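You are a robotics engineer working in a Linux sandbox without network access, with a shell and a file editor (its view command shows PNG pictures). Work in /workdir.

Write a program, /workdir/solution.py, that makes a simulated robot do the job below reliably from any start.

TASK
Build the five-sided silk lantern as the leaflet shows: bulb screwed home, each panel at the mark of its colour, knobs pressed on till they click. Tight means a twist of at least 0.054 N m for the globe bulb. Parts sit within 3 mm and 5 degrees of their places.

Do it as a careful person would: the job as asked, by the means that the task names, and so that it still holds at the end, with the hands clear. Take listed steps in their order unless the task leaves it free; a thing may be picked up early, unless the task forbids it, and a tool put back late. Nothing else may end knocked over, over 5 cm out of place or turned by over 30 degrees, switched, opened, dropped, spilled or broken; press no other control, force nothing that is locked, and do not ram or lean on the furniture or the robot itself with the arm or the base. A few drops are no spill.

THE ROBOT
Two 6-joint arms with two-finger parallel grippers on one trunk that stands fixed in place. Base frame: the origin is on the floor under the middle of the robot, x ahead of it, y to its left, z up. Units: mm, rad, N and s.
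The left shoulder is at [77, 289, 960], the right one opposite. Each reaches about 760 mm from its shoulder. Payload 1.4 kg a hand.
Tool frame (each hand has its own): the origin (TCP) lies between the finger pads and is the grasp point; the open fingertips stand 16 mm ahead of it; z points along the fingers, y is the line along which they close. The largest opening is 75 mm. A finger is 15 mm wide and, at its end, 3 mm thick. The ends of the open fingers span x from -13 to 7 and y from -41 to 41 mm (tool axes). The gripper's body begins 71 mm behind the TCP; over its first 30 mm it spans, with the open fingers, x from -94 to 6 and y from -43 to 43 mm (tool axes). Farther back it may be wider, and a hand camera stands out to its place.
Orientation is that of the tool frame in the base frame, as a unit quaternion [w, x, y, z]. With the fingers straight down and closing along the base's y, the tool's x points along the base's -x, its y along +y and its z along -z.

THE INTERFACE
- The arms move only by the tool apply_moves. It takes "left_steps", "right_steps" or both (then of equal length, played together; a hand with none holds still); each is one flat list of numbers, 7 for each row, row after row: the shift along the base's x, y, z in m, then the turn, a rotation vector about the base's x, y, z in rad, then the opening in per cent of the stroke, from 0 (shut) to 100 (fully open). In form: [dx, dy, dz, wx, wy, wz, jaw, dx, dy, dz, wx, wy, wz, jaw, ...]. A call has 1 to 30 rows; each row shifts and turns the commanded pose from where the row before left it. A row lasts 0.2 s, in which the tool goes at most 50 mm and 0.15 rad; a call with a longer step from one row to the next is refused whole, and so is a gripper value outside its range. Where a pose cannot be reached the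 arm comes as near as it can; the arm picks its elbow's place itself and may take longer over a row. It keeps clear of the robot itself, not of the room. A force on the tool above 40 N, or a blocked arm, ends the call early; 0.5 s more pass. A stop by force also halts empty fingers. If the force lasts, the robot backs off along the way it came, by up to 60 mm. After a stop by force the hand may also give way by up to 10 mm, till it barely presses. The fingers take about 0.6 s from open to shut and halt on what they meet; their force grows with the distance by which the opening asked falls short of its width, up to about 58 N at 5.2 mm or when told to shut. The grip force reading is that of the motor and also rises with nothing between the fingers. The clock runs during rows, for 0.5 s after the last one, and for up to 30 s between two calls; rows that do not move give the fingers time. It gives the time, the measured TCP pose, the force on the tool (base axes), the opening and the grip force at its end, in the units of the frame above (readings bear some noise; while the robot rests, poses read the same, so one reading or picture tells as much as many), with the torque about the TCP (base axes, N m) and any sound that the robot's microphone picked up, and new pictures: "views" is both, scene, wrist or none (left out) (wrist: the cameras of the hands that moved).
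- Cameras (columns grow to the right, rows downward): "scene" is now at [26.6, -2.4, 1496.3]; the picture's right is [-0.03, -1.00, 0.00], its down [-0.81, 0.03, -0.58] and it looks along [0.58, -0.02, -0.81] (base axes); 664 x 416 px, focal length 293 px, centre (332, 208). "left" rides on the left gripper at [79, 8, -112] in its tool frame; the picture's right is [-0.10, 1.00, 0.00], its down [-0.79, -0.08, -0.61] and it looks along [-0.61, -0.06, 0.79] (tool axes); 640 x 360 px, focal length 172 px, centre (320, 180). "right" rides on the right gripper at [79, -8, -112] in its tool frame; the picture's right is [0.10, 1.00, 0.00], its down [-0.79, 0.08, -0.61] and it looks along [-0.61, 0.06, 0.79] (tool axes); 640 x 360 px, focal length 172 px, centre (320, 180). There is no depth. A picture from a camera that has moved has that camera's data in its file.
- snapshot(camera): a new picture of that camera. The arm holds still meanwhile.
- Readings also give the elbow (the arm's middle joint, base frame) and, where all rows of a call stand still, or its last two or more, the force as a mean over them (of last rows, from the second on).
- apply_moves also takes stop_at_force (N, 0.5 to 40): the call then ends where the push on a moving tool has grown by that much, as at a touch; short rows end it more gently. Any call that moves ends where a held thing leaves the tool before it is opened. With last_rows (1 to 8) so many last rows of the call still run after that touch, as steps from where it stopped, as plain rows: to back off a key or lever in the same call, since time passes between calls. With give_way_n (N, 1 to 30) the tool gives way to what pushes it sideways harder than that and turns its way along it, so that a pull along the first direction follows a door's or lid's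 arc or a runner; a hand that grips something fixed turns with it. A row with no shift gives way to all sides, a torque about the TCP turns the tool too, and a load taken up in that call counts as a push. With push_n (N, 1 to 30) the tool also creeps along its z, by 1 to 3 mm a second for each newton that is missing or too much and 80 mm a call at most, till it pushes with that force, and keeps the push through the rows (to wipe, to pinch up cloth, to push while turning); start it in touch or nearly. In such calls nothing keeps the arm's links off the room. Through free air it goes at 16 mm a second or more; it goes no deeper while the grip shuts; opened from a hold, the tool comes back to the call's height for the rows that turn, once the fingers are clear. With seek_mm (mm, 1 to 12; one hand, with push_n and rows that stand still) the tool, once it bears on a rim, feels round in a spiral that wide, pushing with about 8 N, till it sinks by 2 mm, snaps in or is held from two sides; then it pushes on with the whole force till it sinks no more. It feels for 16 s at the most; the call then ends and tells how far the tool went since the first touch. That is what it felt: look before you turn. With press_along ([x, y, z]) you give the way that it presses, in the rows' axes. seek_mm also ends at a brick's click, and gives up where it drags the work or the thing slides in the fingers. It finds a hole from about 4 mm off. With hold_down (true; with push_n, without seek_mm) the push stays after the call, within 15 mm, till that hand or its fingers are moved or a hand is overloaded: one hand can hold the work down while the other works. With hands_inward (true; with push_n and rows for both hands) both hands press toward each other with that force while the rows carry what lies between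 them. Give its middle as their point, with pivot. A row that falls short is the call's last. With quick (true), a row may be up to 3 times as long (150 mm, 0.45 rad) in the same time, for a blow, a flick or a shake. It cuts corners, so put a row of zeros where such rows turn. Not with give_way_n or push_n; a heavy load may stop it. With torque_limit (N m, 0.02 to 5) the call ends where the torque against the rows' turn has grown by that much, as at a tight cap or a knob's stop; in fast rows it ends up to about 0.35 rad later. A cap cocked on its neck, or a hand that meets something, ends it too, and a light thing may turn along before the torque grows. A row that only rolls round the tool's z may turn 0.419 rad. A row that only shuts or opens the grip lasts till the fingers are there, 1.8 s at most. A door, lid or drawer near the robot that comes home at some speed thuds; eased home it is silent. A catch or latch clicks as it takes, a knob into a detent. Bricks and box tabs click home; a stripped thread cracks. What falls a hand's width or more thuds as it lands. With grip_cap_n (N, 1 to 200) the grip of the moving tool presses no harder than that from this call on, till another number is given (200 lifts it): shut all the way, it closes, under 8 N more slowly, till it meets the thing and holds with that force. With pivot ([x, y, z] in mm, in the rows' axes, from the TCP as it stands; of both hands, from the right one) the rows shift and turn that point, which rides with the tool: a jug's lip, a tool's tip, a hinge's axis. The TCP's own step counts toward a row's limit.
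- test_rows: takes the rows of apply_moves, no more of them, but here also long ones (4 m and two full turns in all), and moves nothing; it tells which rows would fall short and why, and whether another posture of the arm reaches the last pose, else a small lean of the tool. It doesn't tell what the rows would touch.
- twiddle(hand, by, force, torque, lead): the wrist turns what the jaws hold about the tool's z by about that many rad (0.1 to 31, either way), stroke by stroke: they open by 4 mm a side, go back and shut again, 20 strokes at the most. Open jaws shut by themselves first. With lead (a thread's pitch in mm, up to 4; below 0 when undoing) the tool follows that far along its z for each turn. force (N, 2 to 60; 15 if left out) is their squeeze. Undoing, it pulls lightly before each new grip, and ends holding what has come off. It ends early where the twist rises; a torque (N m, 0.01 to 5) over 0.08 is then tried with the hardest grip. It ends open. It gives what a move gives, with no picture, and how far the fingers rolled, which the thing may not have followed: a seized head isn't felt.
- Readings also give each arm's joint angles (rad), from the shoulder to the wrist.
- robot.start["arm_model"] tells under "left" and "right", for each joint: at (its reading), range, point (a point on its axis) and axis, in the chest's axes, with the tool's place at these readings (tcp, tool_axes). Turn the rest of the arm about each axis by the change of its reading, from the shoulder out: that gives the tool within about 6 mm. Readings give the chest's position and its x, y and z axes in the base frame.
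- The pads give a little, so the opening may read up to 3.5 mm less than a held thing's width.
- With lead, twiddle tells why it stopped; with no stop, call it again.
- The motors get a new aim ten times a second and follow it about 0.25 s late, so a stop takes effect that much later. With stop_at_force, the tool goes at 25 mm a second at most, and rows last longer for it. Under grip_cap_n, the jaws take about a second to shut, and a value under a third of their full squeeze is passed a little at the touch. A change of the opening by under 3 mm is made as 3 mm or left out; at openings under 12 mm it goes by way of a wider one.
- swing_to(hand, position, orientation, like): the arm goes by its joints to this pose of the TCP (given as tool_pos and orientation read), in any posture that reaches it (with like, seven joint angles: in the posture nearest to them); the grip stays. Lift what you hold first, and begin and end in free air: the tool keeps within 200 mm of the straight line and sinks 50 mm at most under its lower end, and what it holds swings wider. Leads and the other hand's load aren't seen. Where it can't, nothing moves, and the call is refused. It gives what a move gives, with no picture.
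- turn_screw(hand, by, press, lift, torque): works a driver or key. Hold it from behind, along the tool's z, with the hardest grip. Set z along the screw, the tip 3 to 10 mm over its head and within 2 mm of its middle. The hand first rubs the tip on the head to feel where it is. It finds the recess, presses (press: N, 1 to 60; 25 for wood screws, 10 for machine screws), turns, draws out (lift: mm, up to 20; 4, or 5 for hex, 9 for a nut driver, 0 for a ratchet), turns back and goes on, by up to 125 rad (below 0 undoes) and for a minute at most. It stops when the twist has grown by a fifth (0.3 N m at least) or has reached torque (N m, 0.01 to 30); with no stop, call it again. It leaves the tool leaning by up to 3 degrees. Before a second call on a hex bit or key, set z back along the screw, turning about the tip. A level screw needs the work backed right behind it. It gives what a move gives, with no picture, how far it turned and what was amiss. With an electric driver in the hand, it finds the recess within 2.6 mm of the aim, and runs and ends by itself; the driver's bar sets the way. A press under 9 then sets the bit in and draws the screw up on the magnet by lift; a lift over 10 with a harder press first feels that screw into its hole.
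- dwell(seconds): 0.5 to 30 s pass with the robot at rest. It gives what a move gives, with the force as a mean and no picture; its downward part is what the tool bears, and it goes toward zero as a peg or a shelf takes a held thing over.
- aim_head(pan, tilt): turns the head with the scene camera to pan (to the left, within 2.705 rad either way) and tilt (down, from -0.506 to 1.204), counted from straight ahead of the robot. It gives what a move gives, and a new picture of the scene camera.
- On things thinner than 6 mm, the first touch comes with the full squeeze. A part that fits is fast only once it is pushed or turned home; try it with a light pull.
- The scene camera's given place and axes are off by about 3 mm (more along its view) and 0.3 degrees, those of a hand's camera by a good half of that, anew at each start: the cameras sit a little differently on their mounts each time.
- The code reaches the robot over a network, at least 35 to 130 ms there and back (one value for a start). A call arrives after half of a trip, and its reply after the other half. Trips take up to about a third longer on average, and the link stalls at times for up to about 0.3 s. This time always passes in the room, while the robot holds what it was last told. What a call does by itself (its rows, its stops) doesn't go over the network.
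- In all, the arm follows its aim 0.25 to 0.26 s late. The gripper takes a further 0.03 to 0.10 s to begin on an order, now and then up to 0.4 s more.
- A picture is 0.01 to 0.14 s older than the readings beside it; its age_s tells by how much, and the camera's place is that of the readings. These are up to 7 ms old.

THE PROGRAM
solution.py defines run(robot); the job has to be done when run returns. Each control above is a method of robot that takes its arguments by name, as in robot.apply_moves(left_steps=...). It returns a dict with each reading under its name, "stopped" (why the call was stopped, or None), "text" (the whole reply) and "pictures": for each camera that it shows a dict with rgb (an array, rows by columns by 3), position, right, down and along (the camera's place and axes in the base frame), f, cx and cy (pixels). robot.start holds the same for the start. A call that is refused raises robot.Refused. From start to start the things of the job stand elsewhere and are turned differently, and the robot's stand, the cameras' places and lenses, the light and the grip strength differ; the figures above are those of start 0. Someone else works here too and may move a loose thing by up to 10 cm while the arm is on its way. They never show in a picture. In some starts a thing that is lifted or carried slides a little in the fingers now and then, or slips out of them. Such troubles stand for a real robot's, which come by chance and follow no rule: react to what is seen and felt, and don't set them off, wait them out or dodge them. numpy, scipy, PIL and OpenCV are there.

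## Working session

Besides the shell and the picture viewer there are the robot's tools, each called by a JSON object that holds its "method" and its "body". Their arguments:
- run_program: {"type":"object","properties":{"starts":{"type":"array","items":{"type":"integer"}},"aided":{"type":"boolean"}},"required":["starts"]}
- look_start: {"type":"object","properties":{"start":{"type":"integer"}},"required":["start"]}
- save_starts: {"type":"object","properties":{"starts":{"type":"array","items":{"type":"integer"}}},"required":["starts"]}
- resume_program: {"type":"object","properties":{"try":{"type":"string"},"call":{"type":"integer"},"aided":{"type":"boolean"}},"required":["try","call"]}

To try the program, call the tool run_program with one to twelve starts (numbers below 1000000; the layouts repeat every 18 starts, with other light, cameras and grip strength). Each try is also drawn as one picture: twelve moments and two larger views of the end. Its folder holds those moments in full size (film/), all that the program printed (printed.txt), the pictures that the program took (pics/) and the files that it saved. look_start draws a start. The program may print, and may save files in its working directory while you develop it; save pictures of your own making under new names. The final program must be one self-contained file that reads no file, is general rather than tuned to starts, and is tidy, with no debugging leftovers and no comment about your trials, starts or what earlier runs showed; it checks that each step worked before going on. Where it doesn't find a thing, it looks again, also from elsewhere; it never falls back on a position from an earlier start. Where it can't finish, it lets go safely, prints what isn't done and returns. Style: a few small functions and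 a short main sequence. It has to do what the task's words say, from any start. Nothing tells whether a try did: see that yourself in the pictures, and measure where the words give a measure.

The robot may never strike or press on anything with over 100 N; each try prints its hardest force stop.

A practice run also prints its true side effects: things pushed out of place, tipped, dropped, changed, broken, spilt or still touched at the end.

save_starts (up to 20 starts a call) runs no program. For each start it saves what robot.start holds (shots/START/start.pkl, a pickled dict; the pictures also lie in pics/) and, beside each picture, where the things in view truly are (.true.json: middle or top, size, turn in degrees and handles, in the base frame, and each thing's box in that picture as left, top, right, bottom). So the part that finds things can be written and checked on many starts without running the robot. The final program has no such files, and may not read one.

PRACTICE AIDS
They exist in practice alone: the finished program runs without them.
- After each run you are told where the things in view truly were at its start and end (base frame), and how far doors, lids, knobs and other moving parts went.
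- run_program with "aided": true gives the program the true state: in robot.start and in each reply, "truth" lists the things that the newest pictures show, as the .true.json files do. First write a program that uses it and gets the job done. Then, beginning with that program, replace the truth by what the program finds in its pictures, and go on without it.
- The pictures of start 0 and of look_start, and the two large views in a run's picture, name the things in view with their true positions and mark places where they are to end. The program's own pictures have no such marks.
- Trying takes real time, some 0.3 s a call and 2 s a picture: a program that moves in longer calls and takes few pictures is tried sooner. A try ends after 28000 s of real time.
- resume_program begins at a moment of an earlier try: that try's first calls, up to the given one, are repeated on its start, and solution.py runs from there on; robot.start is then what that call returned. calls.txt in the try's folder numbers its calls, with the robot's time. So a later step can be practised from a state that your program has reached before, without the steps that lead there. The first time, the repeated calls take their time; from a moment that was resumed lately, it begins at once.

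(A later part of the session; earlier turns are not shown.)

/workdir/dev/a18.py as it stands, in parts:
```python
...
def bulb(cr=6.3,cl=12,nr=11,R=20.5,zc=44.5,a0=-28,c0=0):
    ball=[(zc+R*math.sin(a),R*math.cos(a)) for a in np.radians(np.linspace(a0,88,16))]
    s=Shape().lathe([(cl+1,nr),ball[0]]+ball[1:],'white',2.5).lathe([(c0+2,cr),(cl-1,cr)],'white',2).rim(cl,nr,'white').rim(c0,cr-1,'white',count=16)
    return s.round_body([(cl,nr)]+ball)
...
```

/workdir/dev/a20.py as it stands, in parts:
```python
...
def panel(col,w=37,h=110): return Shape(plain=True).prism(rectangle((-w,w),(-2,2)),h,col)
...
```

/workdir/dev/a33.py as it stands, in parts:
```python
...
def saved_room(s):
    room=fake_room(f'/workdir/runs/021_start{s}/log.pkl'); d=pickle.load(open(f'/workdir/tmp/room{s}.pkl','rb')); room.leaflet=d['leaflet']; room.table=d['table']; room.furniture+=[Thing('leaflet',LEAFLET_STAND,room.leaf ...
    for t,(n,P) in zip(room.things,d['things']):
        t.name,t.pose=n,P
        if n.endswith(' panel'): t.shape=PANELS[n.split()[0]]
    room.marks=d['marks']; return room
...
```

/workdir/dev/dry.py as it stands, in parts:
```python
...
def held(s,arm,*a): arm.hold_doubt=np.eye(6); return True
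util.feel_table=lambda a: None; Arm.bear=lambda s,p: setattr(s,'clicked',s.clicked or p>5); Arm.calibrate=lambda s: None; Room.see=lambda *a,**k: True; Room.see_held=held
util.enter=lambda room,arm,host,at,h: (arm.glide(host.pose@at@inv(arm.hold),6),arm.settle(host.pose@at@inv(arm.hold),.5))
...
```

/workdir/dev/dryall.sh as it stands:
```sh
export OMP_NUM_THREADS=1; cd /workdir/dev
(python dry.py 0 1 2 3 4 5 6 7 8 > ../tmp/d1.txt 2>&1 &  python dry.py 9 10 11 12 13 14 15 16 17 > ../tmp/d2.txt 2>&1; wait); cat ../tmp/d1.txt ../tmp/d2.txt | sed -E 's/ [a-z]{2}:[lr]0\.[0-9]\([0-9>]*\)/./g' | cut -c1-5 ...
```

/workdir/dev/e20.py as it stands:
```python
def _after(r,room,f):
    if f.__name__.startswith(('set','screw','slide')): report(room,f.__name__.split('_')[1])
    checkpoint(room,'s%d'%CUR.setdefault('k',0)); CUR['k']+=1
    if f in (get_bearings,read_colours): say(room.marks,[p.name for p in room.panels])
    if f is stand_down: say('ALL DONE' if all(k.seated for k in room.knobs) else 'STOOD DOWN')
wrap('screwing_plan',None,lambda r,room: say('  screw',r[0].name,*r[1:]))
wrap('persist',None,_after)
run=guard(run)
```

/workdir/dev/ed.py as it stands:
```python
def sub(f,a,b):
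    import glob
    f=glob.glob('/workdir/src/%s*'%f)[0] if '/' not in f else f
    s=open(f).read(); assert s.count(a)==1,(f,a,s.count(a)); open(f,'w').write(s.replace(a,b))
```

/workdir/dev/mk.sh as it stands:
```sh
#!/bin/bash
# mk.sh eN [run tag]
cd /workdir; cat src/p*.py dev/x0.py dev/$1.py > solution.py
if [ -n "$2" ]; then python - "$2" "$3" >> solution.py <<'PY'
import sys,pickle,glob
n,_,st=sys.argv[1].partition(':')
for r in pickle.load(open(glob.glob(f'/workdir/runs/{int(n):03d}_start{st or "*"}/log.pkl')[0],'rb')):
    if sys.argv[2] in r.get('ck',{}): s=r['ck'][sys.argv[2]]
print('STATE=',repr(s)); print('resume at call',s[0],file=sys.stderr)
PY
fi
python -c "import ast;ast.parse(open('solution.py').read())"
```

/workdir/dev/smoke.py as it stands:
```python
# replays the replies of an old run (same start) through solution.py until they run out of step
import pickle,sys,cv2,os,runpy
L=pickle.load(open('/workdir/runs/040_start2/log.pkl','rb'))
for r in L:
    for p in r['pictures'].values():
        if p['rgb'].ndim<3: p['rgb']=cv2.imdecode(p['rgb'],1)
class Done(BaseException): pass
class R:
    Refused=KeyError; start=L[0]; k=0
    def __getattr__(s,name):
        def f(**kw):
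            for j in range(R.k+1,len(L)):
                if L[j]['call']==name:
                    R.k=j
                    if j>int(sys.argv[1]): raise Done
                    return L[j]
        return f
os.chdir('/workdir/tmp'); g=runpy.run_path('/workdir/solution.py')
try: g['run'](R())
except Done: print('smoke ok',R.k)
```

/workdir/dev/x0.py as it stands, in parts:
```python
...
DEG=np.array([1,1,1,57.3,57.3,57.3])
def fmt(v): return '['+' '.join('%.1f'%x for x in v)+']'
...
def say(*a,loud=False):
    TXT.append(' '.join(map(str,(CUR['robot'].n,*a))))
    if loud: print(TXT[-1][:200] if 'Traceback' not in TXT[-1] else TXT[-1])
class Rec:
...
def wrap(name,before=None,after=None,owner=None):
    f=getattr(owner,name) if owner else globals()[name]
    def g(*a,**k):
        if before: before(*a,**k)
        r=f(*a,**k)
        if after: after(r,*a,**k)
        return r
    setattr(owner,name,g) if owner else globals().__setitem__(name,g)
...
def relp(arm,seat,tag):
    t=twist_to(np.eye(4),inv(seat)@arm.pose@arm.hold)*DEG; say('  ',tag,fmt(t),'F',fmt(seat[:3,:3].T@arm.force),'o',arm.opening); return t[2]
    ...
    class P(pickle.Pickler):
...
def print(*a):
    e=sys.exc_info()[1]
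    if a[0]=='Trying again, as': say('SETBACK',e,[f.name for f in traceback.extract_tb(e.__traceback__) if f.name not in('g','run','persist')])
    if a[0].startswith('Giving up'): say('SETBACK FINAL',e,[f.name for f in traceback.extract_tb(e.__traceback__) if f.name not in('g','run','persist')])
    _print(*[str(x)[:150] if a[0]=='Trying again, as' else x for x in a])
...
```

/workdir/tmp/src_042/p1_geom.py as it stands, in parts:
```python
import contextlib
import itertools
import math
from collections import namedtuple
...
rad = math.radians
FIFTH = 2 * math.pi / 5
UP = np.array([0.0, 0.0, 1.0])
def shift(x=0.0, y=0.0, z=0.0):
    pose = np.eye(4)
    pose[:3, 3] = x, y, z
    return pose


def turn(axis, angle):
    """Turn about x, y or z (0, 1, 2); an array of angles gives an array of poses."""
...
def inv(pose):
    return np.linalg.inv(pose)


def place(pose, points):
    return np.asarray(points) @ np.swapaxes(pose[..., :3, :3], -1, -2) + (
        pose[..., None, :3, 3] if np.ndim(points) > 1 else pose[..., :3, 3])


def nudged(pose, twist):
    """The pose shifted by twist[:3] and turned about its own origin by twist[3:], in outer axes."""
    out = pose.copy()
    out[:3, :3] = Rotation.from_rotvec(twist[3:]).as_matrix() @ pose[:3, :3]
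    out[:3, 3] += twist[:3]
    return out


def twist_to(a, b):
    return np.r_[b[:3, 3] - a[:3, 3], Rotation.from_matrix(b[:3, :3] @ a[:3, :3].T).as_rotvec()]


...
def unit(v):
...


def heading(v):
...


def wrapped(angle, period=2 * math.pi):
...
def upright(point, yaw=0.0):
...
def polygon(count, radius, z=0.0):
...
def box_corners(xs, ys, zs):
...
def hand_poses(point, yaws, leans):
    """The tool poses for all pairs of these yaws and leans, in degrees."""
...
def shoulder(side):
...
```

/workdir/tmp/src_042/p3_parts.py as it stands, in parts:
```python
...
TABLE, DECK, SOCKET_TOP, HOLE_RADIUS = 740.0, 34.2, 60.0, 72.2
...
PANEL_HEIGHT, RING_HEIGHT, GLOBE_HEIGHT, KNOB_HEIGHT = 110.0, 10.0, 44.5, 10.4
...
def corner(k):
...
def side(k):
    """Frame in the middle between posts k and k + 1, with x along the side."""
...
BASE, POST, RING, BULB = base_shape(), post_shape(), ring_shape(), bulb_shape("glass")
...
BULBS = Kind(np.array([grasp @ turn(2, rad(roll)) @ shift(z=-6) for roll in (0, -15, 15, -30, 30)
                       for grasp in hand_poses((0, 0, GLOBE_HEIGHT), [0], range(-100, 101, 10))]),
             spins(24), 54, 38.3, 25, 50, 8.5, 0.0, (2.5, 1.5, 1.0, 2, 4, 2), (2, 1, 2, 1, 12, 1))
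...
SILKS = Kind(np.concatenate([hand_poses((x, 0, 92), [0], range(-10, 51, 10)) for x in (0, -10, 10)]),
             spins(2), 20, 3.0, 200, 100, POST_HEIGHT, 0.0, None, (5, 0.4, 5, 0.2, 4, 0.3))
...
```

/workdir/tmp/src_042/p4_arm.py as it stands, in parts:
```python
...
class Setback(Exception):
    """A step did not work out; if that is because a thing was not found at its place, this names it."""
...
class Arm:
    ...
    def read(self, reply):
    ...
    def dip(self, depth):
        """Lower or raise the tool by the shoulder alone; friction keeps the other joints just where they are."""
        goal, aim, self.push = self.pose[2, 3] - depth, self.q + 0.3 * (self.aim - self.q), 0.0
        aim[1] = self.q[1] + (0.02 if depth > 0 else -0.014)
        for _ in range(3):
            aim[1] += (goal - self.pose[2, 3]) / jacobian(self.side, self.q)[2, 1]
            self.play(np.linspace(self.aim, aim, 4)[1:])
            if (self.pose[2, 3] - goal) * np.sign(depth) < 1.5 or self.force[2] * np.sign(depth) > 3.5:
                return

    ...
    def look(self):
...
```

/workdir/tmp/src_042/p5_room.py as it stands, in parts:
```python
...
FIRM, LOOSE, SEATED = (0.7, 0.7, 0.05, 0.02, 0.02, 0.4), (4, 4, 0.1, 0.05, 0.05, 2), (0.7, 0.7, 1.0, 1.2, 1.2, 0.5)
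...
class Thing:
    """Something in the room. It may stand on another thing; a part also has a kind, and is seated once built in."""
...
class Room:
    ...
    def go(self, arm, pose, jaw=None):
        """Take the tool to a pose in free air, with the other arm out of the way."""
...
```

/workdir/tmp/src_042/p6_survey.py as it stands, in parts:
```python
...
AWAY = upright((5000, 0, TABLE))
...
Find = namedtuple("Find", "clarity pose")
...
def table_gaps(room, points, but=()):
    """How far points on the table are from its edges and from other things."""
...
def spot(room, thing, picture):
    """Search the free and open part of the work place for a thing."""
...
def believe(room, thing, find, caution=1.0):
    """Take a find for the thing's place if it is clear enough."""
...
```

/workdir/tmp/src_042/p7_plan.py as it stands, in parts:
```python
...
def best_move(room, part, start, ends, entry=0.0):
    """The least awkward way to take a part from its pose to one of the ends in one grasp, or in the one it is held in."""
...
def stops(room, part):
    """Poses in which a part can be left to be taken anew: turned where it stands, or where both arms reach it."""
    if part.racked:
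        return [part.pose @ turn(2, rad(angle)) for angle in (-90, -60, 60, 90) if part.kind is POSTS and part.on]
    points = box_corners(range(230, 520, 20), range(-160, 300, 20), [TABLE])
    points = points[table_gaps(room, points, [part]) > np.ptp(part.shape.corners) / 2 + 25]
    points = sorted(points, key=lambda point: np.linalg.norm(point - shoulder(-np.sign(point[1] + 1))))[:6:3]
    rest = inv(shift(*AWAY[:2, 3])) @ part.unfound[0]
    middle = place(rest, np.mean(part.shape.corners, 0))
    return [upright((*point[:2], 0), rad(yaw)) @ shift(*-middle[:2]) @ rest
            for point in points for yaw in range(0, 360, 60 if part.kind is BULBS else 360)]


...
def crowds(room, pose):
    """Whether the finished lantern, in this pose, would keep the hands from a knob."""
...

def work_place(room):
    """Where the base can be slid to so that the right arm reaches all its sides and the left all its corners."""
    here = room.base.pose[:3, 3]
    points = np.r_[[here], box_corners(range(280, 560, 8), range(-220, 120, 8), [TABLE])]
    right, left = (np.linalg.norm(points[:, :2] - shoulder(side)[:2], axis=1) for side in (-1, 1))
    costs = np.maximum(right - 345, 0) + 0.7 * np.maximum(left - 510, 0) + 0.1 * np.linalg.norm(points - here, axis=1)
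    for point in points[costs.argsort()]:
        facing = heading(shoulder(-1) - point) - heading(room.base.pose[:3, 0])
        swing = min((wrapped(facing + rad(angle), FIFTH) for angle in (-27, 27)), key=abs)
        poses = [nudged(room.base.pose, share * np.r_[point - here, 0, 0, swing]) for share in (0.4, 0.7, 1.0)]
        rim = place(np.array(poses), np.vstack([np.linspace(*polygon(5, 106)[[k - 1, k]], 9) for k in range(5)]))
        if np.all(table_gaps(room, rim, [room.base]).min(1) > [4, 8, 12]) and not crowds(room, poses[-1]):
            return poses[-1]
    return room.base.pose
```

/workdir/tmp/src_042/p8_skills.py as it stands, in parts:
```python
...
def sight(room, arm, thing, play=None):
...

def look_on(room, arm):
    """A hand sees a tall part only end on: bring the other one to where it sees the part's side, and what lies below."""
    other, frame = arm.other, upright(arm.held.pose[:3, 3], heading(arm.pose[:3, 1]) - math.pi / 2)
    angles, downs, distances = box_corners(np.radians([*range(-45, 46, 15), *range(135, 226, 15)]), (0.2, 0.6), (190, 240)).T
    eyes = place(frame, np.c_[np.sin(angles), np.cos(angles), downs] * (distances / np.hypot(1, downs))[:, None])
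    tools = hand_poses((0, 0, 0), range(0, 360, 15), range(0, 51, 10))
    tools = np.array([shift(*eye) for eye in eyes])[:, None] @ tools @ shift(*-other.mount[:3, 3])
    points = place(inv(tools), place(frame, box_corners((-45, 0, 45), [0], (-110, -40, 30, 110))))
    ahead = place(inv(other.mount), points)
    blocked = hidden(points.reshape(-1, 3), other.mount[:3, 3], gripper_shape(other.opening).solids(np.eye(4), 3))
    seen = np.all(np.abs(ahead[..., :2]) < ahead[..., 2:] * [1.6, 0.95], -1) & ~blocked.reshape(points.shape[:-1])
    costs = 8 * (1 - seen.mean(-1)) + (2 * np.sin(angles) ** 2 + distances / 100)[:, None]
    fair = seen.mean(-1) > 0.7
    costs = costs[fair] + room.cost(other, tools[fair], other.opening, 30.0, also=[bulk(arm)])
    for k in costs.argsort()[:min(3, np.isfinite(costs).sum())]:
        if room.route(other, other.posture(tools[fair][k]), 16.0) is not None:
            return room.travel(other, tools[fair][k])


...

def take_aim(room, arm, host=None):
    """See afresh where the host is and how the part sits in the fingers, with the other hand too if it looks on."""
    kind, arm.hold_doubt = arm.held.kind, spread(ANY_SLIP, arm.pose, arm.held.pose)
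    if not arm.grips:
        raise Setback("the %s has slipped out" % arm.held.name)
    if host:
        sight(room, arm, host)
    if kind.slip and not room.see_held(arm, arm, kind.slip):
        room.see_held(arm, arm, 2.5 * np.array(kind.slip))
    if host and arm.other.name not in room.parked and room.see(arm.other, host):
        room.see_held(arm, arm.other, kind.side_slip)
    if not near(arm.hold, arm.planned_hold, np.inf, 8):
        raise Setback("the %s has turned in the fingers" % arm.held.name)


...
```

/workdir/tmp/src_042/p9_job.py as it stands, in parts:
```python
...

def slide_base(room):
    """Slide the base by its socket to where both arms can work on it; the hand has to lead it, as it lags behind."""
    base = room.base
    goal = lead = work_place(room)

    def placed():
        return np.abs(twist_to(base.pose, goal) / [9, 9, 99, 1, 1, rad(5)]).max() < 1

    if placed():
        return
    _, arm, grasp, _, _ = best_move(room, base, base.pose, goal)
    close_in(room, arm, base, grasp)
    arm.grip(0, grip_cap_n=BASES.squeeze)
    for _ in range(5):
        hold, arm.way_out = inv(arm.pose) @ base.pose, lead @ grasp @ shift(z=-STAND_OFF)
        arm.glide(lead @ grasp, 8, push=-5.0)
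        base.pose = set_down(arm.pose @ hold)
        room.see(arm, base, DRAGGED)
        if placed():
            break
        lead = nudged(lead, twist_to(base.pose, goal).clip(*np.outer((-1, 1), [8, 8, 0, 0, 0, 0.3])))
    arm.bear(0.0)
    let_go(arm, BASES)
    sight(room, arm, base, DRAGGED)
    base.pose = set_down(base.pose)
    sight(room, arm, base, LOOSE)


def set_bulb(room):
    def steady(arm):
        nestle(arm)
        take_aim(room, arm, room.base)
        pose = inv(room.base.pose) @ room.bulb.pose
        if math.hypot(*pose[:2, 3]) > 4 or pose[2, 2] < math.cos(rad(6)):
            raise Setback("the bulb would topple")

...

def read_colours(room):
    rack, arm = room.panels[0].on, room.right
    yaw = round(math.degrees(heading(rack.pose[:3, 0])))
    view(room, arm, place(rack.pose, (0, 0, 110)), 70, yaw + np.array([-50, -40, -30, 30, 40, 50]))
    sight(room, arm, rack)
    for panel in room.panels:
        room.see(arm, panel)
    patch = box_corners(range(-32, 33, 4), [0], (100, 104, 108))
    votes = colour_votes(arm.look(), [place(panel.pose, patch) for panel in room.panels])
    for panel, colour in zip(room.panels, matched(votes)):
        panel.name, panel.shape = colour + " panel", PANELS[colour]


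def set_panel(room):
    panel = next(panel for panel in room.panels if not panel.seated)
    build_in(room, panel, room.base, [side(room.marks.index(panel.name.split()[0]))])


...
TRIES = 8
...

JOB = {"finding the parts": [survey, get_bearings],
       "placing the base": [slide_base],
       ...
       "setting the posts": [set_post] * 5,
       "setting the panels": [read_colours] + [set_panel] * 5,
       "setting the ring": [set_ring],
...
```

```bash
cd /workdir/dev; cat ed.py; cat > t.py <<'E'
from ed import sub
sub('p1','import contextlib\n','import contextlib\nimport copy\n')
sub('p7','''    """Poses in which a part can be left to be taken anew: turned where it stands, or where both arms reach it."""''',
'''    """Poses in which a part can be left to be taken anew: turned where it stands, or on open table between the arms."""''')
sub('p7','''    points = box_corners(range(230, 520, 20), range(-160, 300, 20), [TABLE])
    points = points[table_gaps(room, points, [part]) > np.ptp(part.shape.corners) / 2 + 25]
    points = sorted(points, key=lambda point: np.linalg.norm(point - shoulder(-np.sign(point[1] + 1))))[:6:3]
    rest = inv(shift(*AWAY[:2, 3])) @ part.unfound[0]
    middle = place(rest, np.mean(part.shape.corners, 0))
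    return [upright((*point[:2], 0), rad(yaw)) @ shift(*-middle[:2]) @ rest
            for point in points for yaw in range(0, 360, 60 if part.kind is BULBS else 360)]
''','''    points, chosen = box_corners(range(230, 580, 20), range(-160, 500, 20), [TABLE]), []
    gaps = table_gaps(room, points, [part]) - np.ptp(part.shape.corners) / 2
    costs = np.hypot(points[:, 0], np.abs(points[:, 1]) + 300) - 4 * np.minimum(gaps, 45)
    for k in costs.argsort():
        if gaps[k] > 10 and all(np.linalg.norm(points[k] - other) > 90 for other in chosen):
            chosen.append(points[k])
    rest = part.unfound[0]
    rest = shift(*-place(rest, np.mean(part.shape.corners, 0))[:2]) @ rest
    return [upright((*point[:2], 0), rad(yaw)) @ rest
            for point in chosen[:4] for yaw in range(0, 360, 60 if part.kind is BULBS else 360)]
''')
s=open('/workdir/src/p7_plan.py').read()
s=s[:s.index('def work_place(room):')]+'''def mark(room, panel):
    return side(room.marks.index(panel.name.split()[0]))


def panel_costs(room, pose):
    """How awkward it would be to set each panel, with the base in this pose and the posts in it."""
    then = copy.copy(room)
    then.things = [thing for thing in room.things if thing not in room.posts]
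    then.things += [Thing("post", POST, pose @ corner(k)) for k in range(5)]
    return [best_move(then, panel, panel.pose, pose @ mark(room, panel), SILKS.entry).cost for panel in room.panels]


def slides(room, facing):
    """Costs and ends of the free slides that leave the base at this angle to the right shoulder, best first.

    The right arm should reach all the base's sides, and the left all its corners."""
    here, shares = room.base.pose[:3, 3], np.linspace(0.2, 1, 9)
    edge = np.vstack([np.linspace(*polygon(5, 106)[[k - 1, k]], 9) for k in range(5)])
    points = box_corners(range(280, 560, 8), range(-220, 120, 8), [TABLE])
    points = np.r_[[here], points[table_gaps(room, points, [room.base]) > 92]]
    right, left = (np.linalg.norm(points[:, :2] - shoulder(side)[:2], axis=1) for side in (-1, 1))
    costs = np.maximum(right - 345, 0) + 0.7 * np.maximum(left - 510, 0) + 0.1 * np.linalg.norm(points - here, axis=1)
    for point, cost in zip(points[costs.argsort()], np.sort(costs)):
        swing = wrapped(heading(shoulder(-1) - point) + facing - heading(room.base.pose[:3, 0]))
        if abs(swing) < rad(105):
            poses = np.array([nudged(room.base.pose, share * np.r_[point - here, 0, 0, swing]) for share in shares])
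            gaps = table_gaps(room, place(poses, edge), [room.base]).min(1)
            if np.all(gaps > 12 * shares) and not crowds(room, poses[-1]):
                yield cost / 50 + abs(swing), poses[-1]


def work_place(room):
    """Where the base is best slid to. A side that lies square to an arm is hard for it, so none is to."""
    places = [(6.0, room.base.pose)]
    for k, angle in itertools.product(range(5), (-27, 27)):
        places += itertools.islice(slides(room, k * FIFTH + rad(angle)), 1)
    return min(places, key=lambda option: option[0] + np.minimum(panel_costs(room, option[1]), 10).sum())[1]
'''
open('/workdir/src/p7_plan.py','w').write(s)
sub('p9','''[side(room.marks.index(panel.name.split()[0]))]''','''[mark(room, panel)]''')
sub('p9','''[survey, get_bearings],''','''[survey, get_bearings, read_colours],''')
sub('p9','''[read_colours] + [set_panel] * 5''','''[set_panel] * 5''')
s=open('/workdir/src/p9_job.py').read()
a=s.index('def read_colours'); b=s.index('def set_panel'); rc=s[a:b]; s=s[:a]+s[b:]
s=s.replace('def slide_base',rc.replace('def read_colours(room):\n','def read_colours(room):\n    """Tell the panels apart by their upper edges."""\n')+'def slide_base')
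open('/workdir/src/p9_job.py','w').write(s)
sub('p9','''        take_aim(room, arm, room.base)
        pose = inv(room.base.pose) @ room.bulb.pose
        if math.hypot(*pose[:2, 3]) > 4 or pose[2, 2] < math.cos(rad(6)):''','''        take_aim(room, arm, room.base, most_turn=25)
        pose = inv(room.base.pose) @ room.bulb.pose
        if math.hypot(*place(pose, GLOBE_HEIGHT * UP)[:2]) > 6 or pose[2, 2] < math.cos(rad(15)):''')
sub('p8','def take_aim(room, arm, host=None):','def take_aim(room, arm, host=None, most_turn=8):')
sub('p8','np.inf, 8):','np.inf, most_turn):')
sub('p8','''def look_on(room, arm):''','''def size_up(room, bulb):
    """From afar or from its end a lying bulb is little more than its globe: look straight down to see how it points."""
    globe = place(bulb.pose, GLOBE_HEIGHT * UP)
    arm = room.left if globe[1] > 0 else room.right
    tools = hand_poses(globe, range(0, 360, 15), range(0, 41, 10))[:, None] @ turn(2, np.radians(range(-100, 101, 25)))
    tools = tools.reshape(-1, 4, 4) @ shift(-40, 0, -70)
    steepness = unit(place(tools, arm.mount[:3, 3]) - globe)[:, 2]
    room.go(arm, tools[np.argmin(room.cost(arm, tools, arm.opening, 15.0) - 5 * steepness)])
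    believe(room, bulb, spot(room, bulb, arm.look()))
    sight(room, arm, bulb, bulb.play)


def look_on(room, arm):''')
sub('p8','''    for _ in range(3):
        move, direct =''','''    for _ in range(3):
        if part.kind is BULBS and not (part.on or room.left.held or room.right.held):
            size_up(room, part)
        move, direct =''')
E
python t.py; cat > a78.py <<'E'
from a33 import *
import util
np.set_printoptions(precision=1)
for s in map(int,sys.argv[1:]):
    room=saved_room(s); t=time.time(); P=work_place(room)
    print(s,'base',room.base.pose[:2,3].round(),'->',P[:2,3],'swing %.0f'%np.degrees(twist_to(room.base.pose,P)[5]),np.array(panel_costs(room,P)),'%.0fs'%(time.time()-t),flush=True)
E
export OMP_NUM_THREADS=1; (python a78.py $(seq 0 8) > ../tmp/d1.txt 2>&1 & python a78.py $(seq 9 17) > ../tmp/d2.txt 2>&1; wait); cat ../tmp/d1.txt ../tmp/d2.txt
```

```text
def sub(f,a,b):
    import glob
    f=glob.glob('/workdir/src/%s*'%f)[0] if '/' not in f else f
    s=open(f).read(); assert s.count(a)==1,(f,a,s.count(a)); open(f,'w').write(s.replace(a,b))
0 base [538. -43.] -> [ 432. -100.] swing 23 [1.  1.  0.4 0.4 0.5] 2s
1 base [ 386. -119.] -> [408. -92.] swing -8 [0.6 0.8 1.4 0.3 0.4] 21s
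2 base [ 388. -173.] -> [ 344. -148.] swing -24 [0.4 0.3 0.3 0.5 0.4] 2s
3 base [ 339. -151.] -> [ 328. -132.] swing 26 [0.4 0.5 0.3 0.3 0.4] 2s
4 base [479.  45.] -> [432.  -4.] swing 23 [1.8 inf 0.4 0.4 0.8] 2s
5 base [ 394. -104.] -> [ 352. -116.] swing 7 [0.6 0.4 0.4 0.3 0.3] 2s
6 base [ 332. -131.] -> [ 332.2 -131. ] swing -16 [0.5 0.4 0.4 0.3 0.3] 2s
7 base [469. -82.] -> [ 376. -108.] swing -20 [0.6 0.3 0.3 0.4 0.5] 2s
8 base [386. -97.] -> [ 376. -108.] swing -30 [0.3 0.7 0.5 0.4 0.3] 3s
9 base [440. -29.] -> [ 384. -116.] swing -23 [0.4 0.5 0.6 0.3 0.3] 2s
10 base [438. -10.] -> [336. -68.] swing 31 [0.5 0.6 0.3 0.3 0.4] 3s
11 base [ 484. -123.] -> [ 432. -124.] swing 16 [0.9 0.9 0.3 0.4 0.5] 2s
12 base [346.  70.] -> [280.  36.] swing -27 [0.8 1.4 0.4 0.3 0.6] 3s
13 base [ 330. -141.] -> [ 328. -132.] swing -0 [0.4 0.3 0.3 0.5 0.4] 2s
14 base [ 432. -100.] -> [ 352. -116.] swing 27 [0.4 0.5 0.3 0.3 0.4] 2s
15 base [401.  -7.] -> [328. -84.] swing 3 [0.4 0.4 0.6 0.3 0.3] 2s
16 base [421. -34.] -> [392. -92.] swing 21 [0.7 0.9 0.3 0.3 0.5] 3s
17 base [459.  17.] -> [440.  -4.] swing -27 [1.9 0.4 0.4 0.9 2.2] 2s
```

```bash
cd /workdir/dev; cat > a83.py <<'E'
from a33 import *
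np.set_printoptions(precision=1)
for s in map(int,sys.argv[1:]):
    room=saved_room(s); print(s,room.base.pose[:2,3])
    for k, angle in itertools.product(range(5), (-27, 27, -36,-18,18)):
        for c,P in itertools.islice(slides(room, k * FIFTH + rad(angle)), 1):
            print('  ',angle,'%.1f'%c,P[:2,3],'swing %.0f'%np.degrees(twist_to(room.base.pose,P)[5]),np.array(panel_costs(room,P)))
E
export OMP_NUM_THREADS=1; (python a83.py 4 17 0 > ../tmp/d1.txt 2>&1 & python a83.py 8 11 12 > ../tmp/d2.txt 2>&1; wait); cat ../tmp/d1.txt ../tmp/d2.txt
```

```text
4 [479.1  44.6]
   -27 4.7 [432.  12.] swing -102 [1.1 0.4 0.4 inf 2.7]
   27 3.6 [432.  -4.] swing -49 [0.4 0.8 1.8 inf 0.4]
   -36 6.2 [448. 100.] swing -105 [inf 0.8 0.8 inf inf]
   -18 4.5 [432.   4.] swing -93 [0.8 0.4 0.4 inf 0.7]
   18 3.8 [432.  -4.] swing -58 [0.4 0.8 0.7 inf 0.4]
   -27 3.4 [432.  12.] swing -30 [0.4 inf 2.8 1.1 0.4]
   27 3.1 [432.  -4.] swing 23 [1.8 inf 0.4 0.4 0.8]
   -36 3.4 [432.  -4.] swing -40 [0.4 1.5 inf 1.5 0.4]
   -18 3.2 [432.   4.] swing -21 [0.4 inf 0.7 0.8 0.4]
   18 3.0 [432.  -4.] swing 14 [0.7 inf 0.4 0.4 0.8]
   -27 3.7 [432.  12.] swing 42 [2.8 1.1 0.4 0.4 inf]
   27 4.4 [432.  -4.] swing 95 [0.4 0.4 0.8 1.8 inf]
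   -36 3.3 [432.  -4.] swing 32 [inf 1.5 0.4 0.4 1.5]
   -18 3.7 [432.   4.] swing 51 [0.7 0.8 0.4 0.4 inf]
   18 4.2 [432.  -4.] swing 86 [0.4 0.4 0.8 0.7 inf]
   -27 6.3 [512. -36.] swing 105 [0.5 0.5 inf inf 2.1]
   -36 4.6 [432.  -4.] swing 104 [0.4 0.4 1.5 inf 1.5]
17 [458.9  16.9]
   27 4.6 [440.   4.] swing -98 [1.4 1.5 inf 0.4 0.4]
   18 4.8 [432.  20.] swing -105 [0.8 0.9 inf 0.4 0.5]
   -27 4.3 [432.  20.] swing -78 [1.5 1.5 1.4 0.4 0.4]
   27 3.3 [440.  -4.] swing -27 [1.9 0.4 0.4 0.9 2.2]
   -36 4.5 [440.  12.] swing -88 [1.5 1.5 2.1 0.4 0.4]
   -18 4.1 [432.  12.] swing -69 [1.5 0.9 0.8 0.5 0.4]
   18 3.3 [432.  -4.] swing -35 [1.5 0.4 0.4 0.8 0.7]
   -27 3.1 [432.  20.] swing -6 [1.5 0.4 0.4 inf inf]
   27 3.6 [440.  -4.] swing 45 [0.4 0.9 2.2 inf 0.4]
   -36 3.2 [440.   4.] swing -17 [1.9 0.4 0.4 1.6 inf]
   -18 2.9 [432.  12.] swing 3 [0.9 0.5 0.4 inf 0.9]
   18 3.3 [432.  -4.] swing 37 [0.4 0.8 0.7 inf 0.4]
   -27 4.1 [432.  20.] swing 66 [0.4 1.5 inf 1.4 0.4]
   -36 3.8 [440.   4.] swing 55 [0.4 1.5 inf 1.6 0.4]
   -18 4.2 [432.  12.] swing 75 [0.4 1.5 0.9 0.8 0.5]
   18 5.4 [480. -12.] swing 105 [1.1 1.5 0.5 0.5 1.4]
0 [537.9 -42.6]
   -27 4.2 [440. -76.] swing -101 [0.5 0.4 0.4 1.5 1.2]
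   27 3.2 [ 432. -100.] swing -49 [0.4 0.5 1.  1.  0.4]
   -36 5.3 [472.  -4.] swing -105 [inf 0.5 0.5 inf inf]
   -18 4.1 [440. -76.] swing -92 [0.5 0.4 0.4 inf 0.5]
   18 3.2 [ 424. -124.] swing -61 [0.4 0.4 0.4 1.9 0.3]
   -27 3.0 [440. -76.] swing -29 [0.4 1.5 1.2 0.5 0.4]
   27 2.7 [ 432. -100.] swing 23 [1.  1.  0.4 0.4 0.5]
   -36 3.1 [440. -76.] swing -38 [0.4 0.8 2.2 0.8 0.4]
   -18 2.8 [440. -76.] swing -20 [0.4 inf 0.5 0.5 0.4]
   18 2.3 [ 424. -124.] swing 11 [0.5 1.9 0.3 0.4 0.4]
   -27 3.2 [440. -76.] swing 43 [1.2 0.5 0.4 0.4 1.5]
   27 3.9 [ 432. -100.] swing 95 [0.4 0.4 0.5 1.  1. ]
   -36 3.1 [440. -76.] swing 34 [2.2 0.8 0.4 0.4 0.8]
   -18 3.4 [440. -76.] swing 52 [0.5 0.5 0.4 0.4 inf]
   18 3.6 [ 424. -124.] swing 83 [0.4 0.4 0.4 0.4 1.9]
   -36 4.3 [440. -92.] swing 104 [0.4 0.4 0.8 1.5 0.8]
8 [385.7 -97. ]
   -27 2.4 [ 376. -108.] swing -102 [0.4 0.3 0.3 0.7 0.5]
   27 1.7 [ 384. -116.] swing -50 [0.3 0.4 0.5 0.7 0.3]
   -18 2.0 [ 368. -108.] swing -93 [0.4 0.3 0.3 1.3 0.4]
   18 2.0 [ 288. -204.] swing -66 [0.3 0.3 0.5 0.4 0.3]
   -27 1.1 [ 376. -108.] swing -30 [0.3 0.7 0.5 0.4 0.3]
   27 1.2 [ 384. -116.] swing 22 [0.5 0.7 0.3 0.3 0.4]
   -36 1.5 [ 384. -108.] swing -40 [0.3 0.6 1.1 0.6 0.3]
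   -18 0.8 [ 368. -108.] swing -21 [0.3 1.4 0.4 0.4 0.3]
   18 1.1 [385.7 -97. ] swing 15 [0.4 1.8 0.3 0.3 0.4]
   -27 1.3 [ 376. -108.] swing 42 [0.5 0.4 0.3 0.3 0.6]
   27 2.7 [392. -92.] swing 97 [0.3 0.3 0.5 0.7 0.8]
   -36 1.4 [ 384. -108.] swing 32 [1.1 0.6 0.3 0.3 0.5]
   -18 1.5 [ 376. -100.] swing 52 [0.4 0.4 0.3 0.3 1.3]
   18 2.5 [384. -84.] swing 89 [0.3 0.3 0.4 0.4 1.6]
   -36 2.6 [ 384. -108.] swing 104 [0.3 0.3 0.6 1.1 0.5]
11 [ 484. -123.]
   27 3.2 [ 432. -124.] swing -56 [0.4 0.5 0.8 0.9 0.3]
   -18 3.9 [ 432. -108.] swing -99 [0.5 0.4 0.4 inf 0.5]
   18 3.4 [ 432. -132.] swing -66 [0.4 0.4 0.4 2.4 0.3]
   -27 2.8 [ 432. -100.] swing -35 [0.4 1.  1.  0.5 0.4]
   27 2.5 [ 432. -124.] swing 16 [0.9 0.9 0.3 0.4 0.5]
   -36 3.0 [ 432. -108.] swing -45 [0.4 0.6 1.2 0.6 0.4]
   -18 2.6 [ 432. -108.] swing -27 [0.4 inf 0.5 0.5 0.4]
   18 2.3 [ 432. -132.] swing 6 [0.4 2.4 0.3 0.4 0.4]
   -27 2.8 [ 432. -100.] swing 37 [1.  0.5 0.4 0.4 1. ]
   27 3.7 [ 432. -124.] swing 88 [0.3 0.4 0.5 0.8 0.9]
   -36 2.6 [ 432. -108.] swing 27 [1.2 0.6 0.4 0.4 0.6]
   -18 3.0 [ 432. -108.] swing 45 [0.5 0.5 0.4 0.4 inf]
   18 3.6 [ 432. -132.] swing 78 [0.3 0.4 0.4 0.4 2.3]
   -27 4.2 [ 440. -132.] swing 105 [0.4 0.4 0.9 0.9 0.5]
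   -36 3.9 [ 432. -116.] swing 98 [0.4 0.4 0.6 1.2 0.6]
12 [345.6  70.2]
   -27 3.0 [280.  36.] swing -99 [0.3 0.4 0.8 0.6 1. ]
   27 2.2 [288.  36.] swing -46 [0.9 0.6 0.3 0.4 1. ]
   -18 2.8 [280.  36.] swing -90 [0.3 0.4 0.4 0.4 1.9]
   18 2.2 [288.  28.] swing -55 [0.5 0.4 0.3 0.4 1.9]
   -27 1.7 [280.  36.] swing -27 [0.8 1.4 0.4 0.3 0.6]
   27 1.8 [288.  36.] swing 26 [0.3 1.4 0.6 0.9 0.4]
   -36 1.9 [280.  36.] swing -36 [1.  0.6 0.3 0.3 0.7]
   -18 1.6 [280.  36.] swing -18 [0.4 inf 0.4 0.3 0.4]
   18 1.5 [288.  28.] swing 17 [0.3 inf 0.4 0.4 0.4]
   -27 2.1 [280.  36.] swing 45 [0.4 0.6 1.4 0.8 0.3]
   27 3.1 [288.  36.] swing 98 [0.6 0.4 1.4 0.3 0.8]
   -36 1.9 [280.  36.] swing 36 [0.4 0.6 0.6 1.1 0.3]
   -18 2.2 [280.  36.] swing 54 [0.4 0.4 inf 0.4 0.3]
   18 2.8 [288.  28.] swing 89 [0.4 0.4 inf 0.3 0.4]
   -36 3.6 [320.  44.] swing 105 [1.  0.4 1.4 0.4 1.4]
```

```bash
cd /workdir/dev; cat > t.py <<'E'
from ed import sub
sub('p7','[room.base]) > 92]]','[room.base]) > 65]]')
E
python t.py
export OMP_NUM_THREADS=1; (python a78.py $(seq 0 8) > ../tmp/d1.txt 2>&1 & python a78.py $(seq 9 17) > ../tmp/d2.txt 2>&1; wait); cat ../tmp/d1.txt ../tmp/d2.txt
```

```text
0 base [538. -43.] -> [ 432. -100.] swing 23 [1.  1.  0.4 0.4 0.5] 3s
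1 base [ 386. -119.] -> [408. -92.] swing -8 [0.6 0.8 1.4 0.3 0.4] 23s
2 base [ 388. -173.] -> [ 344. -148.] swing -24 [0.4 0.3 0.3 0.5 0.4] 3s
3 base [ 339. -151.] -> [ 328. -132.] swing 26 [0.4 0.5 0.3 0.3 0.4] 3s
4 base [479.  45.] -> [400. -12.] swing 25 [1.3 1.5 0.4 0.4 0.6] 3s
5 base [ 394. -104.] -> [ 352. -116.] swing 7 [0.6 0.4 0.4 0.3 0.3] 2s
6 base [ 332. -131.] -> [ 332.2 -131. ] swing -16 [0.5 0.4 0.4 0.3 0.3] 2s
7 base [469. -82.] -> [ 376. -108.] swing -20 [0.6 0.3 0.3 0.4 0.5] 3s
8 base [386. -97.] -> [ 360. -132.] swing -32 [0.3 0.6 0.4 0.4 0.3] 4s
9 base [440. -29.] -> [ 384. -116.] swing -23 [0.4 0.5 0.6 0.3 0.3] 3s
10 base [438. -10.] -> [336. -68.] swing 31 [0.5 0.6 0.3 0.3 0.4] 3s
11 base [ 484. -123.] -> [ 392. -148.] swing 15 [0.5 0.6 0.3 0.3 0.4] 3s
12 base [346.  70.] -> [280.  36.] swing -27 [0.8 1.4 0.4 0.3 0.6] 3s
13 base [ 330. -141.] -> [ 328. -132.] swing -0 [0.4 0.3 0.3 0.5 0.4] 2s
14 base [ 432. -100.] -> [ 352. -116.] swing 27 [0.4 0.5 0.3 0.3 0.4] 2s
15 base [401.  -7.] -> [328. -84.] swing 3 [0.4 0.4 0.6 0.3 0.3] 2s
16 base [421. -34.] -> [392. -92.] swing 21 [0.7 0.9 0.3 0.3 0.5] 3s
17 base [459.  17.] -> [440.  -4.] swing -27 [1.9 0.4 0.4 0.9 2.2] 3s
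```

```bash
cd /workdir/dev; cat > a84.py <<'E'
from a33 import *
np.set_printoptions(precision=1)
rng=np.random.default_rng(1)
for s in map(int,sys.argv[1:]):
    room=saved_room(s); P=work_place(room); out=unit(P[:3,3]-shoulder(-1))*[1,1,0]
    print(s,'sens',*['%d/%d:%.1f'%(d,a,max(panel_costs(room,nudged(P,np.r_[d*out,0,0,rad(a)])))) for d in (0,6,12) for a in (-5,-2.5,0,2.5,5)])
    for k in range(6):
        room=saved_room(s)
        for t in room.things:
            if t.on is None: room.move(t,nudged(t.pose,np.r_[rng.normal(0,2.5,2),0,0,0,rng.normal(0,.015)]))
        P=work_place(room); print('   ',P[:2,3],'swing %.0f'%np.degrees(twist_to(room.base.pose,P)[5]),np.array(panel_costs(room,P)),flush=True)
E
export OMP_NUM_THREADS=1; (python a84.py 4 17 0 > ../tmp/d1.txt 2>&1 & python a84.py 12 1 > ../tmp/d2.txt 2>&1; wait); cat ../tmp/d1.txt ../tmp/d2.txt
```

```text
4 sens 0/-5:2.3 0/-2:1.9 0/0:1.5 0/2:1.5 0/5:1.8 6/-5:2.8 6/-2:2.2 6/0:1.5 6/2:1.6 6/5:3.0 12/-5:inf 12/-2:2.2 12/0:1.6 12/2:1.8 12/5:5.3
    [400. -12.] swing 24 [1.3 1.5 0.4 0.4 0.6]
    [400. -20.] swing 23 [1.3 1.5 0.4 0.4 0.5]
    [400. -12.] swing 26 [1.3 1.5 0.4 0.4 0.6]
    [408. -12.] swing 23 [1.3 1.5 0.4 0.4 0.7]
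    [392. -20.] swing 25 [1.2 1.5 0.4 0.4 0.5]
    [400. -12.] swing 25 [1.3 1.5 0.4 0.4 0.6]
17 sens 0/-5:1.6 0/-2:1.9 0/0:2.2 0/2:inf 0/5:inf 6/-5:1.6 6/-2:1.8 6/0:3.3 6/2:inf 6/5:inf 12/-5:1.5 12/-2:1.7 12/0:inf 12/2:inf 12/5:inf
    [432.  20.] swing -79 [1.5 1.5 1.4 0.4 0.4]
    [440.  -4.] swing -25 [1.8 0.4 0.4 0.9 2.2]
    [432.  12.] swing -79 [1.7 1.5 1.1 0.4 0.4]
    [440.  -4.] swing -26 [1.8 0.4 0.4 0.9 2.2]
    [432.  12.] swing -79 [1.8 1.5 1.1 0.4 0.4]
    [432.  12.] swing -80 [1.8 1.5 1.1 0.4 0.4]
0 sens 0/-5:1.6 0/-2:1.5 0/0:1.0 0/2:1.1 0/5:1.2 6/-5:1.8 6/-2:1.5 6/0:1.2 6/2:1.2 6/5:1.2 12/-5:2.2 12/-2:1.5 12/0:1.5 12/2:1.2 12/5:1.3
    [ 432. -100.] swing 23 [1.  1.  0.4 0.4 0.5]
    [ 432. -100.] swing 23 [1.  1.  0.4 0.4 0.5]
    [ 432. -100.] swing 23 [1.  1.  0.4 0.4 0.5]
    [ 432. -100.] swing 24 [1.  1.  0.4 0.4 0.5]
    [ 432. -100.] swing 24 [1.  1.  0.4 0.4 0.5]
    [ 432. -100.] swing 22 [1.  1.  0.4 0.4 0.5]
12 sens 0/-5:1.0 0/-2:1.0 0/0:1.4 0/2:1.4 0/5:1.9 6/-5:1.0 6/-2:1.4 6/0:1.4 6/2:1.6 6/5:3.4 12/-5:1.0 12/-2:1.4 12/0:1.5 12/2:2.0 12/5:inf
    [288.  36.] swing -46 [0.9 0.6 0.3 0.4 1.1]
    [288.  28.] swing 25 [0.4 1.4 0.5 0.7 0.3]
    [288.  36.] swing -44 [0.9 0.6 0.3 0.4 1.1]
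    [288.  28.] swing 25 [0.3 1.4 0.5 0.7 0.3]
    [288.  28.] swing 26 [0.4 1.4 0.5 0.7 0.3]
    [280.  36.] swing -27 [0.8 1.4 0.4 0.3 0.6]
1 sens 0/-5:2.6 0/-2:1.5 0/0:1.4 0/2:1.2 0/5:1.1 6/-5:inf 6/-2:1.8 6/0:1.4 6/2:1.4 6/5:1.5 12/-5:inf 12/-2:4.4 12/0:1.6 12/2:1.5 12/5:1.6
    [408. -92.] swing -10 [0.7 0.8 1.4 0.3 0.4]
    [408. -92.] swing -6 [0.6 0.8 1.4 0.3 0.4]
    [400. -76.] swing -6 [0.7 0.9 1.4 0.3 0.4]
    [416. -76.] swing 11 [2.2 1.1 0.6 0.4 0.4]
    [416. -76.] swing 11 [2.2 1.1 0.6 0.4 0.4]
    [ 424. -132.] swing 57 [1.4 0.3 0.4 1.2 0.7]
```

```bash
cd /workdir/dev; cat > t.py <<'E'
from ed import sub
sub('p7','''    """Where the base is best slid to. A side that lies square to an arm is hard for it, so none is to."""
    places = [(6.0, room.base.pose)]
    for k, angle in itertools.product(range(5), (-27, 27)):
        places += itertools.islice(slides(room, k * FIFTH + rad(angle)), 1)
    return min(places, key=lambda option: option[0] + np.minimum(panel_costs(room, option[1]), 10).sum())[1]
''','''    """Where the base is best slid to. An arm cannot lean towards a side that lies square to it, so none may."""
    def awkwardness(option):
        cost, pose = option
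        return cost + np.minimum([panel_costs(room, pose @ turn(2, rad(off))) for off in (-3, 3)], 10).sum()

    options = [(6.0, room.base.pose)]
    for k, angle in itertools.product(range(5), (-27, -20, 20, 27)):
        options += itertools.islice(slides(room, k * FIFTH + rad(angle)), 1)
    return min(options, key=awkwardness)[1]
''')
sub('p9','[9, 9, 99, 1, 1, rad(5)]','[6, 6, 99, 1, 1, rad(2.5)]')
sub('p9','''    sight(room, arm, base, LOOSE)


def set_bulb''','''    sight(room, arm, base, LOOSE)
    if max(panel_costs(room, base.pose)) > 5:
        raise Setback("a side of the base is out of reach")


def set_bulb''')
sub('/workdir/dev/e20.py',"wrap('persist'","""wrap('work_place',None,lambda r,room: (CUR.__setitem__('goal',r),say('  work place',fmt(r[:3,3]),fmt(twist_to(room.base.pose,r)*DEG),fmt(panel_costs(room,r)))))
wrap('size_up',lambda room,b: CUR.__setitem__('b',b.pose),lambda r,room,b: say('  size_up',fmt(twist_to(CUR['b'],b.pose)*DEG)))
wrap('take_aim',None,lambda r,room,arm,*a,**k: relp(arm,CUR['seat'](),'aimed') if CUR.get('seat') else None)
wrap('persist'""")
sub('/workdir/dev/e20.py',"    if f in (get","    if f is slide_base: say('  slid off by',fmt(twist_to(CUR['goal'],room.base.pose)*DEG),fmt(panel_costs(room,room.base.pose)))\n    if f in (get")
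sub('/workdir/dev/dry.py',"util.feel_table=lambda a: None;","util.feel_table=lambda a: None; util.spot=lambda room,t,p: Find(1,t.pose);")
E
python t.py
export OMP_NUM_THREADS=1; (python a78.py $(seq 0 8) > ../tmp/d1.txt 2>&1 & python a78.py $(seq 9 17) > ../tmp/d2.txt 2>&1; wait); cat ../tmp/d1.txt ../tmp/d2.txt; bash dryall.sh
```

```text
0 base [538. -43.] -> [ 432. -100.] swing 23 [1.  1.  0.4 0.4 0.5] 8s
1 base [ 386. -119.] -> [408. -92.] swing -8 [0.6 0.8 1.4 0.3 0.4] 40s
2 base [ 388. -173.] -> [ 344. -148.] swing -17 [0.3 0.3 0.3 0.6 0.4] 7s
3 base [ 339. -151.] -> [ 328. -132.] swing 26 [0.4 0.5 0.3 0.3 0.4] 5s
4 base [479.  45.] -> [400. -12.] swing 25 [1.3 1.5 0.4 0.4 0.6] 8s
5 base [ 394. -104.] -> [ 352. -116.] swing 7 [0.6 0.4 0.4 0.3 0.3] 6s
6 base [ 332. -131.] -> [ 332.2 -131. ] swing -16 [0.5 0.4 0.4 0.3 0.3] 6s
7 base [469. -82.] -> [ 376. -108.] swing -20 [0.6 0.3 0.3 0.4 0.5] 7s
8 base [386. -97.] -> [ 360. -132.] swing -32 [0.3 0.6 0.4 0.4 0.3] 7s
9 base [440. -29.] -> [ 384. -116.] swing -23 [0.4 0.5 0.6 0.3 0.3] 7s
10 base [438. -10.] -> [336. -68.] swing 31 [0.5 0.6 0.3 0.3 0.4] 8s
11 base [ 484. -123.] -> [ 392. -148.] swing 15 [0.5 0.6 0.3 0.3 0.4] 7s
12 base [346.  70.] -> [280.  36.] swing -27 [0.8 1.4 0.4 0.3 0.6] 7s
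13 base [ 330. -141.] -> [ 328. -132.] swing -0 [0.4 0.3 0.3 0.5 0.4] 6s
14 base [ 432. -100.] -> [ 352. -116.] swing 27 [0.4 0.5 0.3 0.3 0.4] 6s
15 base [401.  -7.] -> [328. -84.] swing 3 [0.4 0.4 0.6 0.3 0.3] 6s
16 base [421. -34.] -> [ 384. -100.] swing 14 [0.4 1.  0.3 0.3 0.4] 7s
17 base [459.  17.] -> [432.  -4.] swing -33 [1.5 0.4 0.4 0.8 0.9] 7s
0. screw:r0/80...... ye:r1.1(30>30) bl:r1.4(40>40)...... kn:l1.5(30>30). kn:r1.1(20>20) calls 262 17s
1. screw:r0/80........ gr:r1.5(30>30).... kn:l1.2(20>20).. kn:l1.3(20>20) [3,3s] [4,2s] kn:r1.1(20>20) calls 265 55s
2. screw:r0/80............... kn:l1.7(40>40) calls 249 19s
3. screw:r0/80........... kn:l1.2(20>20).. kn:r1.2(20>20). calls 245 20s
4 bu:l1.6(30>80) screw:r0/80...... ye:r1.3(20>20) bl:r1.5(50>50)....... kn:r1.0(20>20) kn:l1.9(40>40) calls 261 23s
5.. screw:r0/80................ calls 256 50s
6. screw:r0/80............. kn:r1.2(20>20). kn:r1.2(20>20) calls 244 18s
7. screw:r0/80 po:r1.1(0>0)............ kn:l1.2(30>30).. calls 251 18s
8 bu:l1.6(14>70) screw:r0/80............... [2,2s] [2,2s] kn:r2.3(30>30) FAIL16 [3,4s] calls 246 32s
9. screw:r0/80.............. kn:l1.2(30>30).. calls 261 20s
10. screw:r0/80................ calls 252 20s
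11. screw:r0/80 po:r2.3(0>0).............. kn:l1.7(40>40) calls 249 15s
12. screw:r0/80...... pu:r1.4(30>30)..... kn:l1.2(20>20). kn:l1.2(20>20) kn:l1.3(20>20) [2,3s] [2,3s] calls 244 21s
13. screw:r0/80........... kn:l1.3(20>20). kn:r1.2(20>20).. calls 244 18s
14. screw:r0/80................ calls 250 18s
15. screw:r0/80.............. kn:r1.4(20>20) kn:r1.3(20>20) [3,2s] calls 246 21s
16. screw:r0/80 po:r1.9(0>0)..... bl:r1.0(40>40)...... kn:l1.2(30>30).. calls 251 20s
17 bu:l1.3(17>80) screw:r10/80...... ye:l1.5(50>50)........ kn:l1.2(30>30) kn:r1.2(30>30) calls 267 18s
```

```bash
cd /workdir/dev; cat > t.py <<'E'
from ed import sub
sub('p9','''        except Setback as setback:
            if attempt == TRIES - 1:
                raise
            print("Trying again, as", setback)
            astray = setback.astray
''','''        except (Setback, ValueError) as trouble:
            if attempt == TRIES - 1:
                raise Setback(str(trouble))
            print("Trying again, as", trouble)
            astray = getattr(trouble, "astray", None)
''')
E
python t.py; ./mk.sh e20; OMP_NUM_THREADS=1 python smoke.py 30 | tail -5
```

```text
smoke ok 34
```

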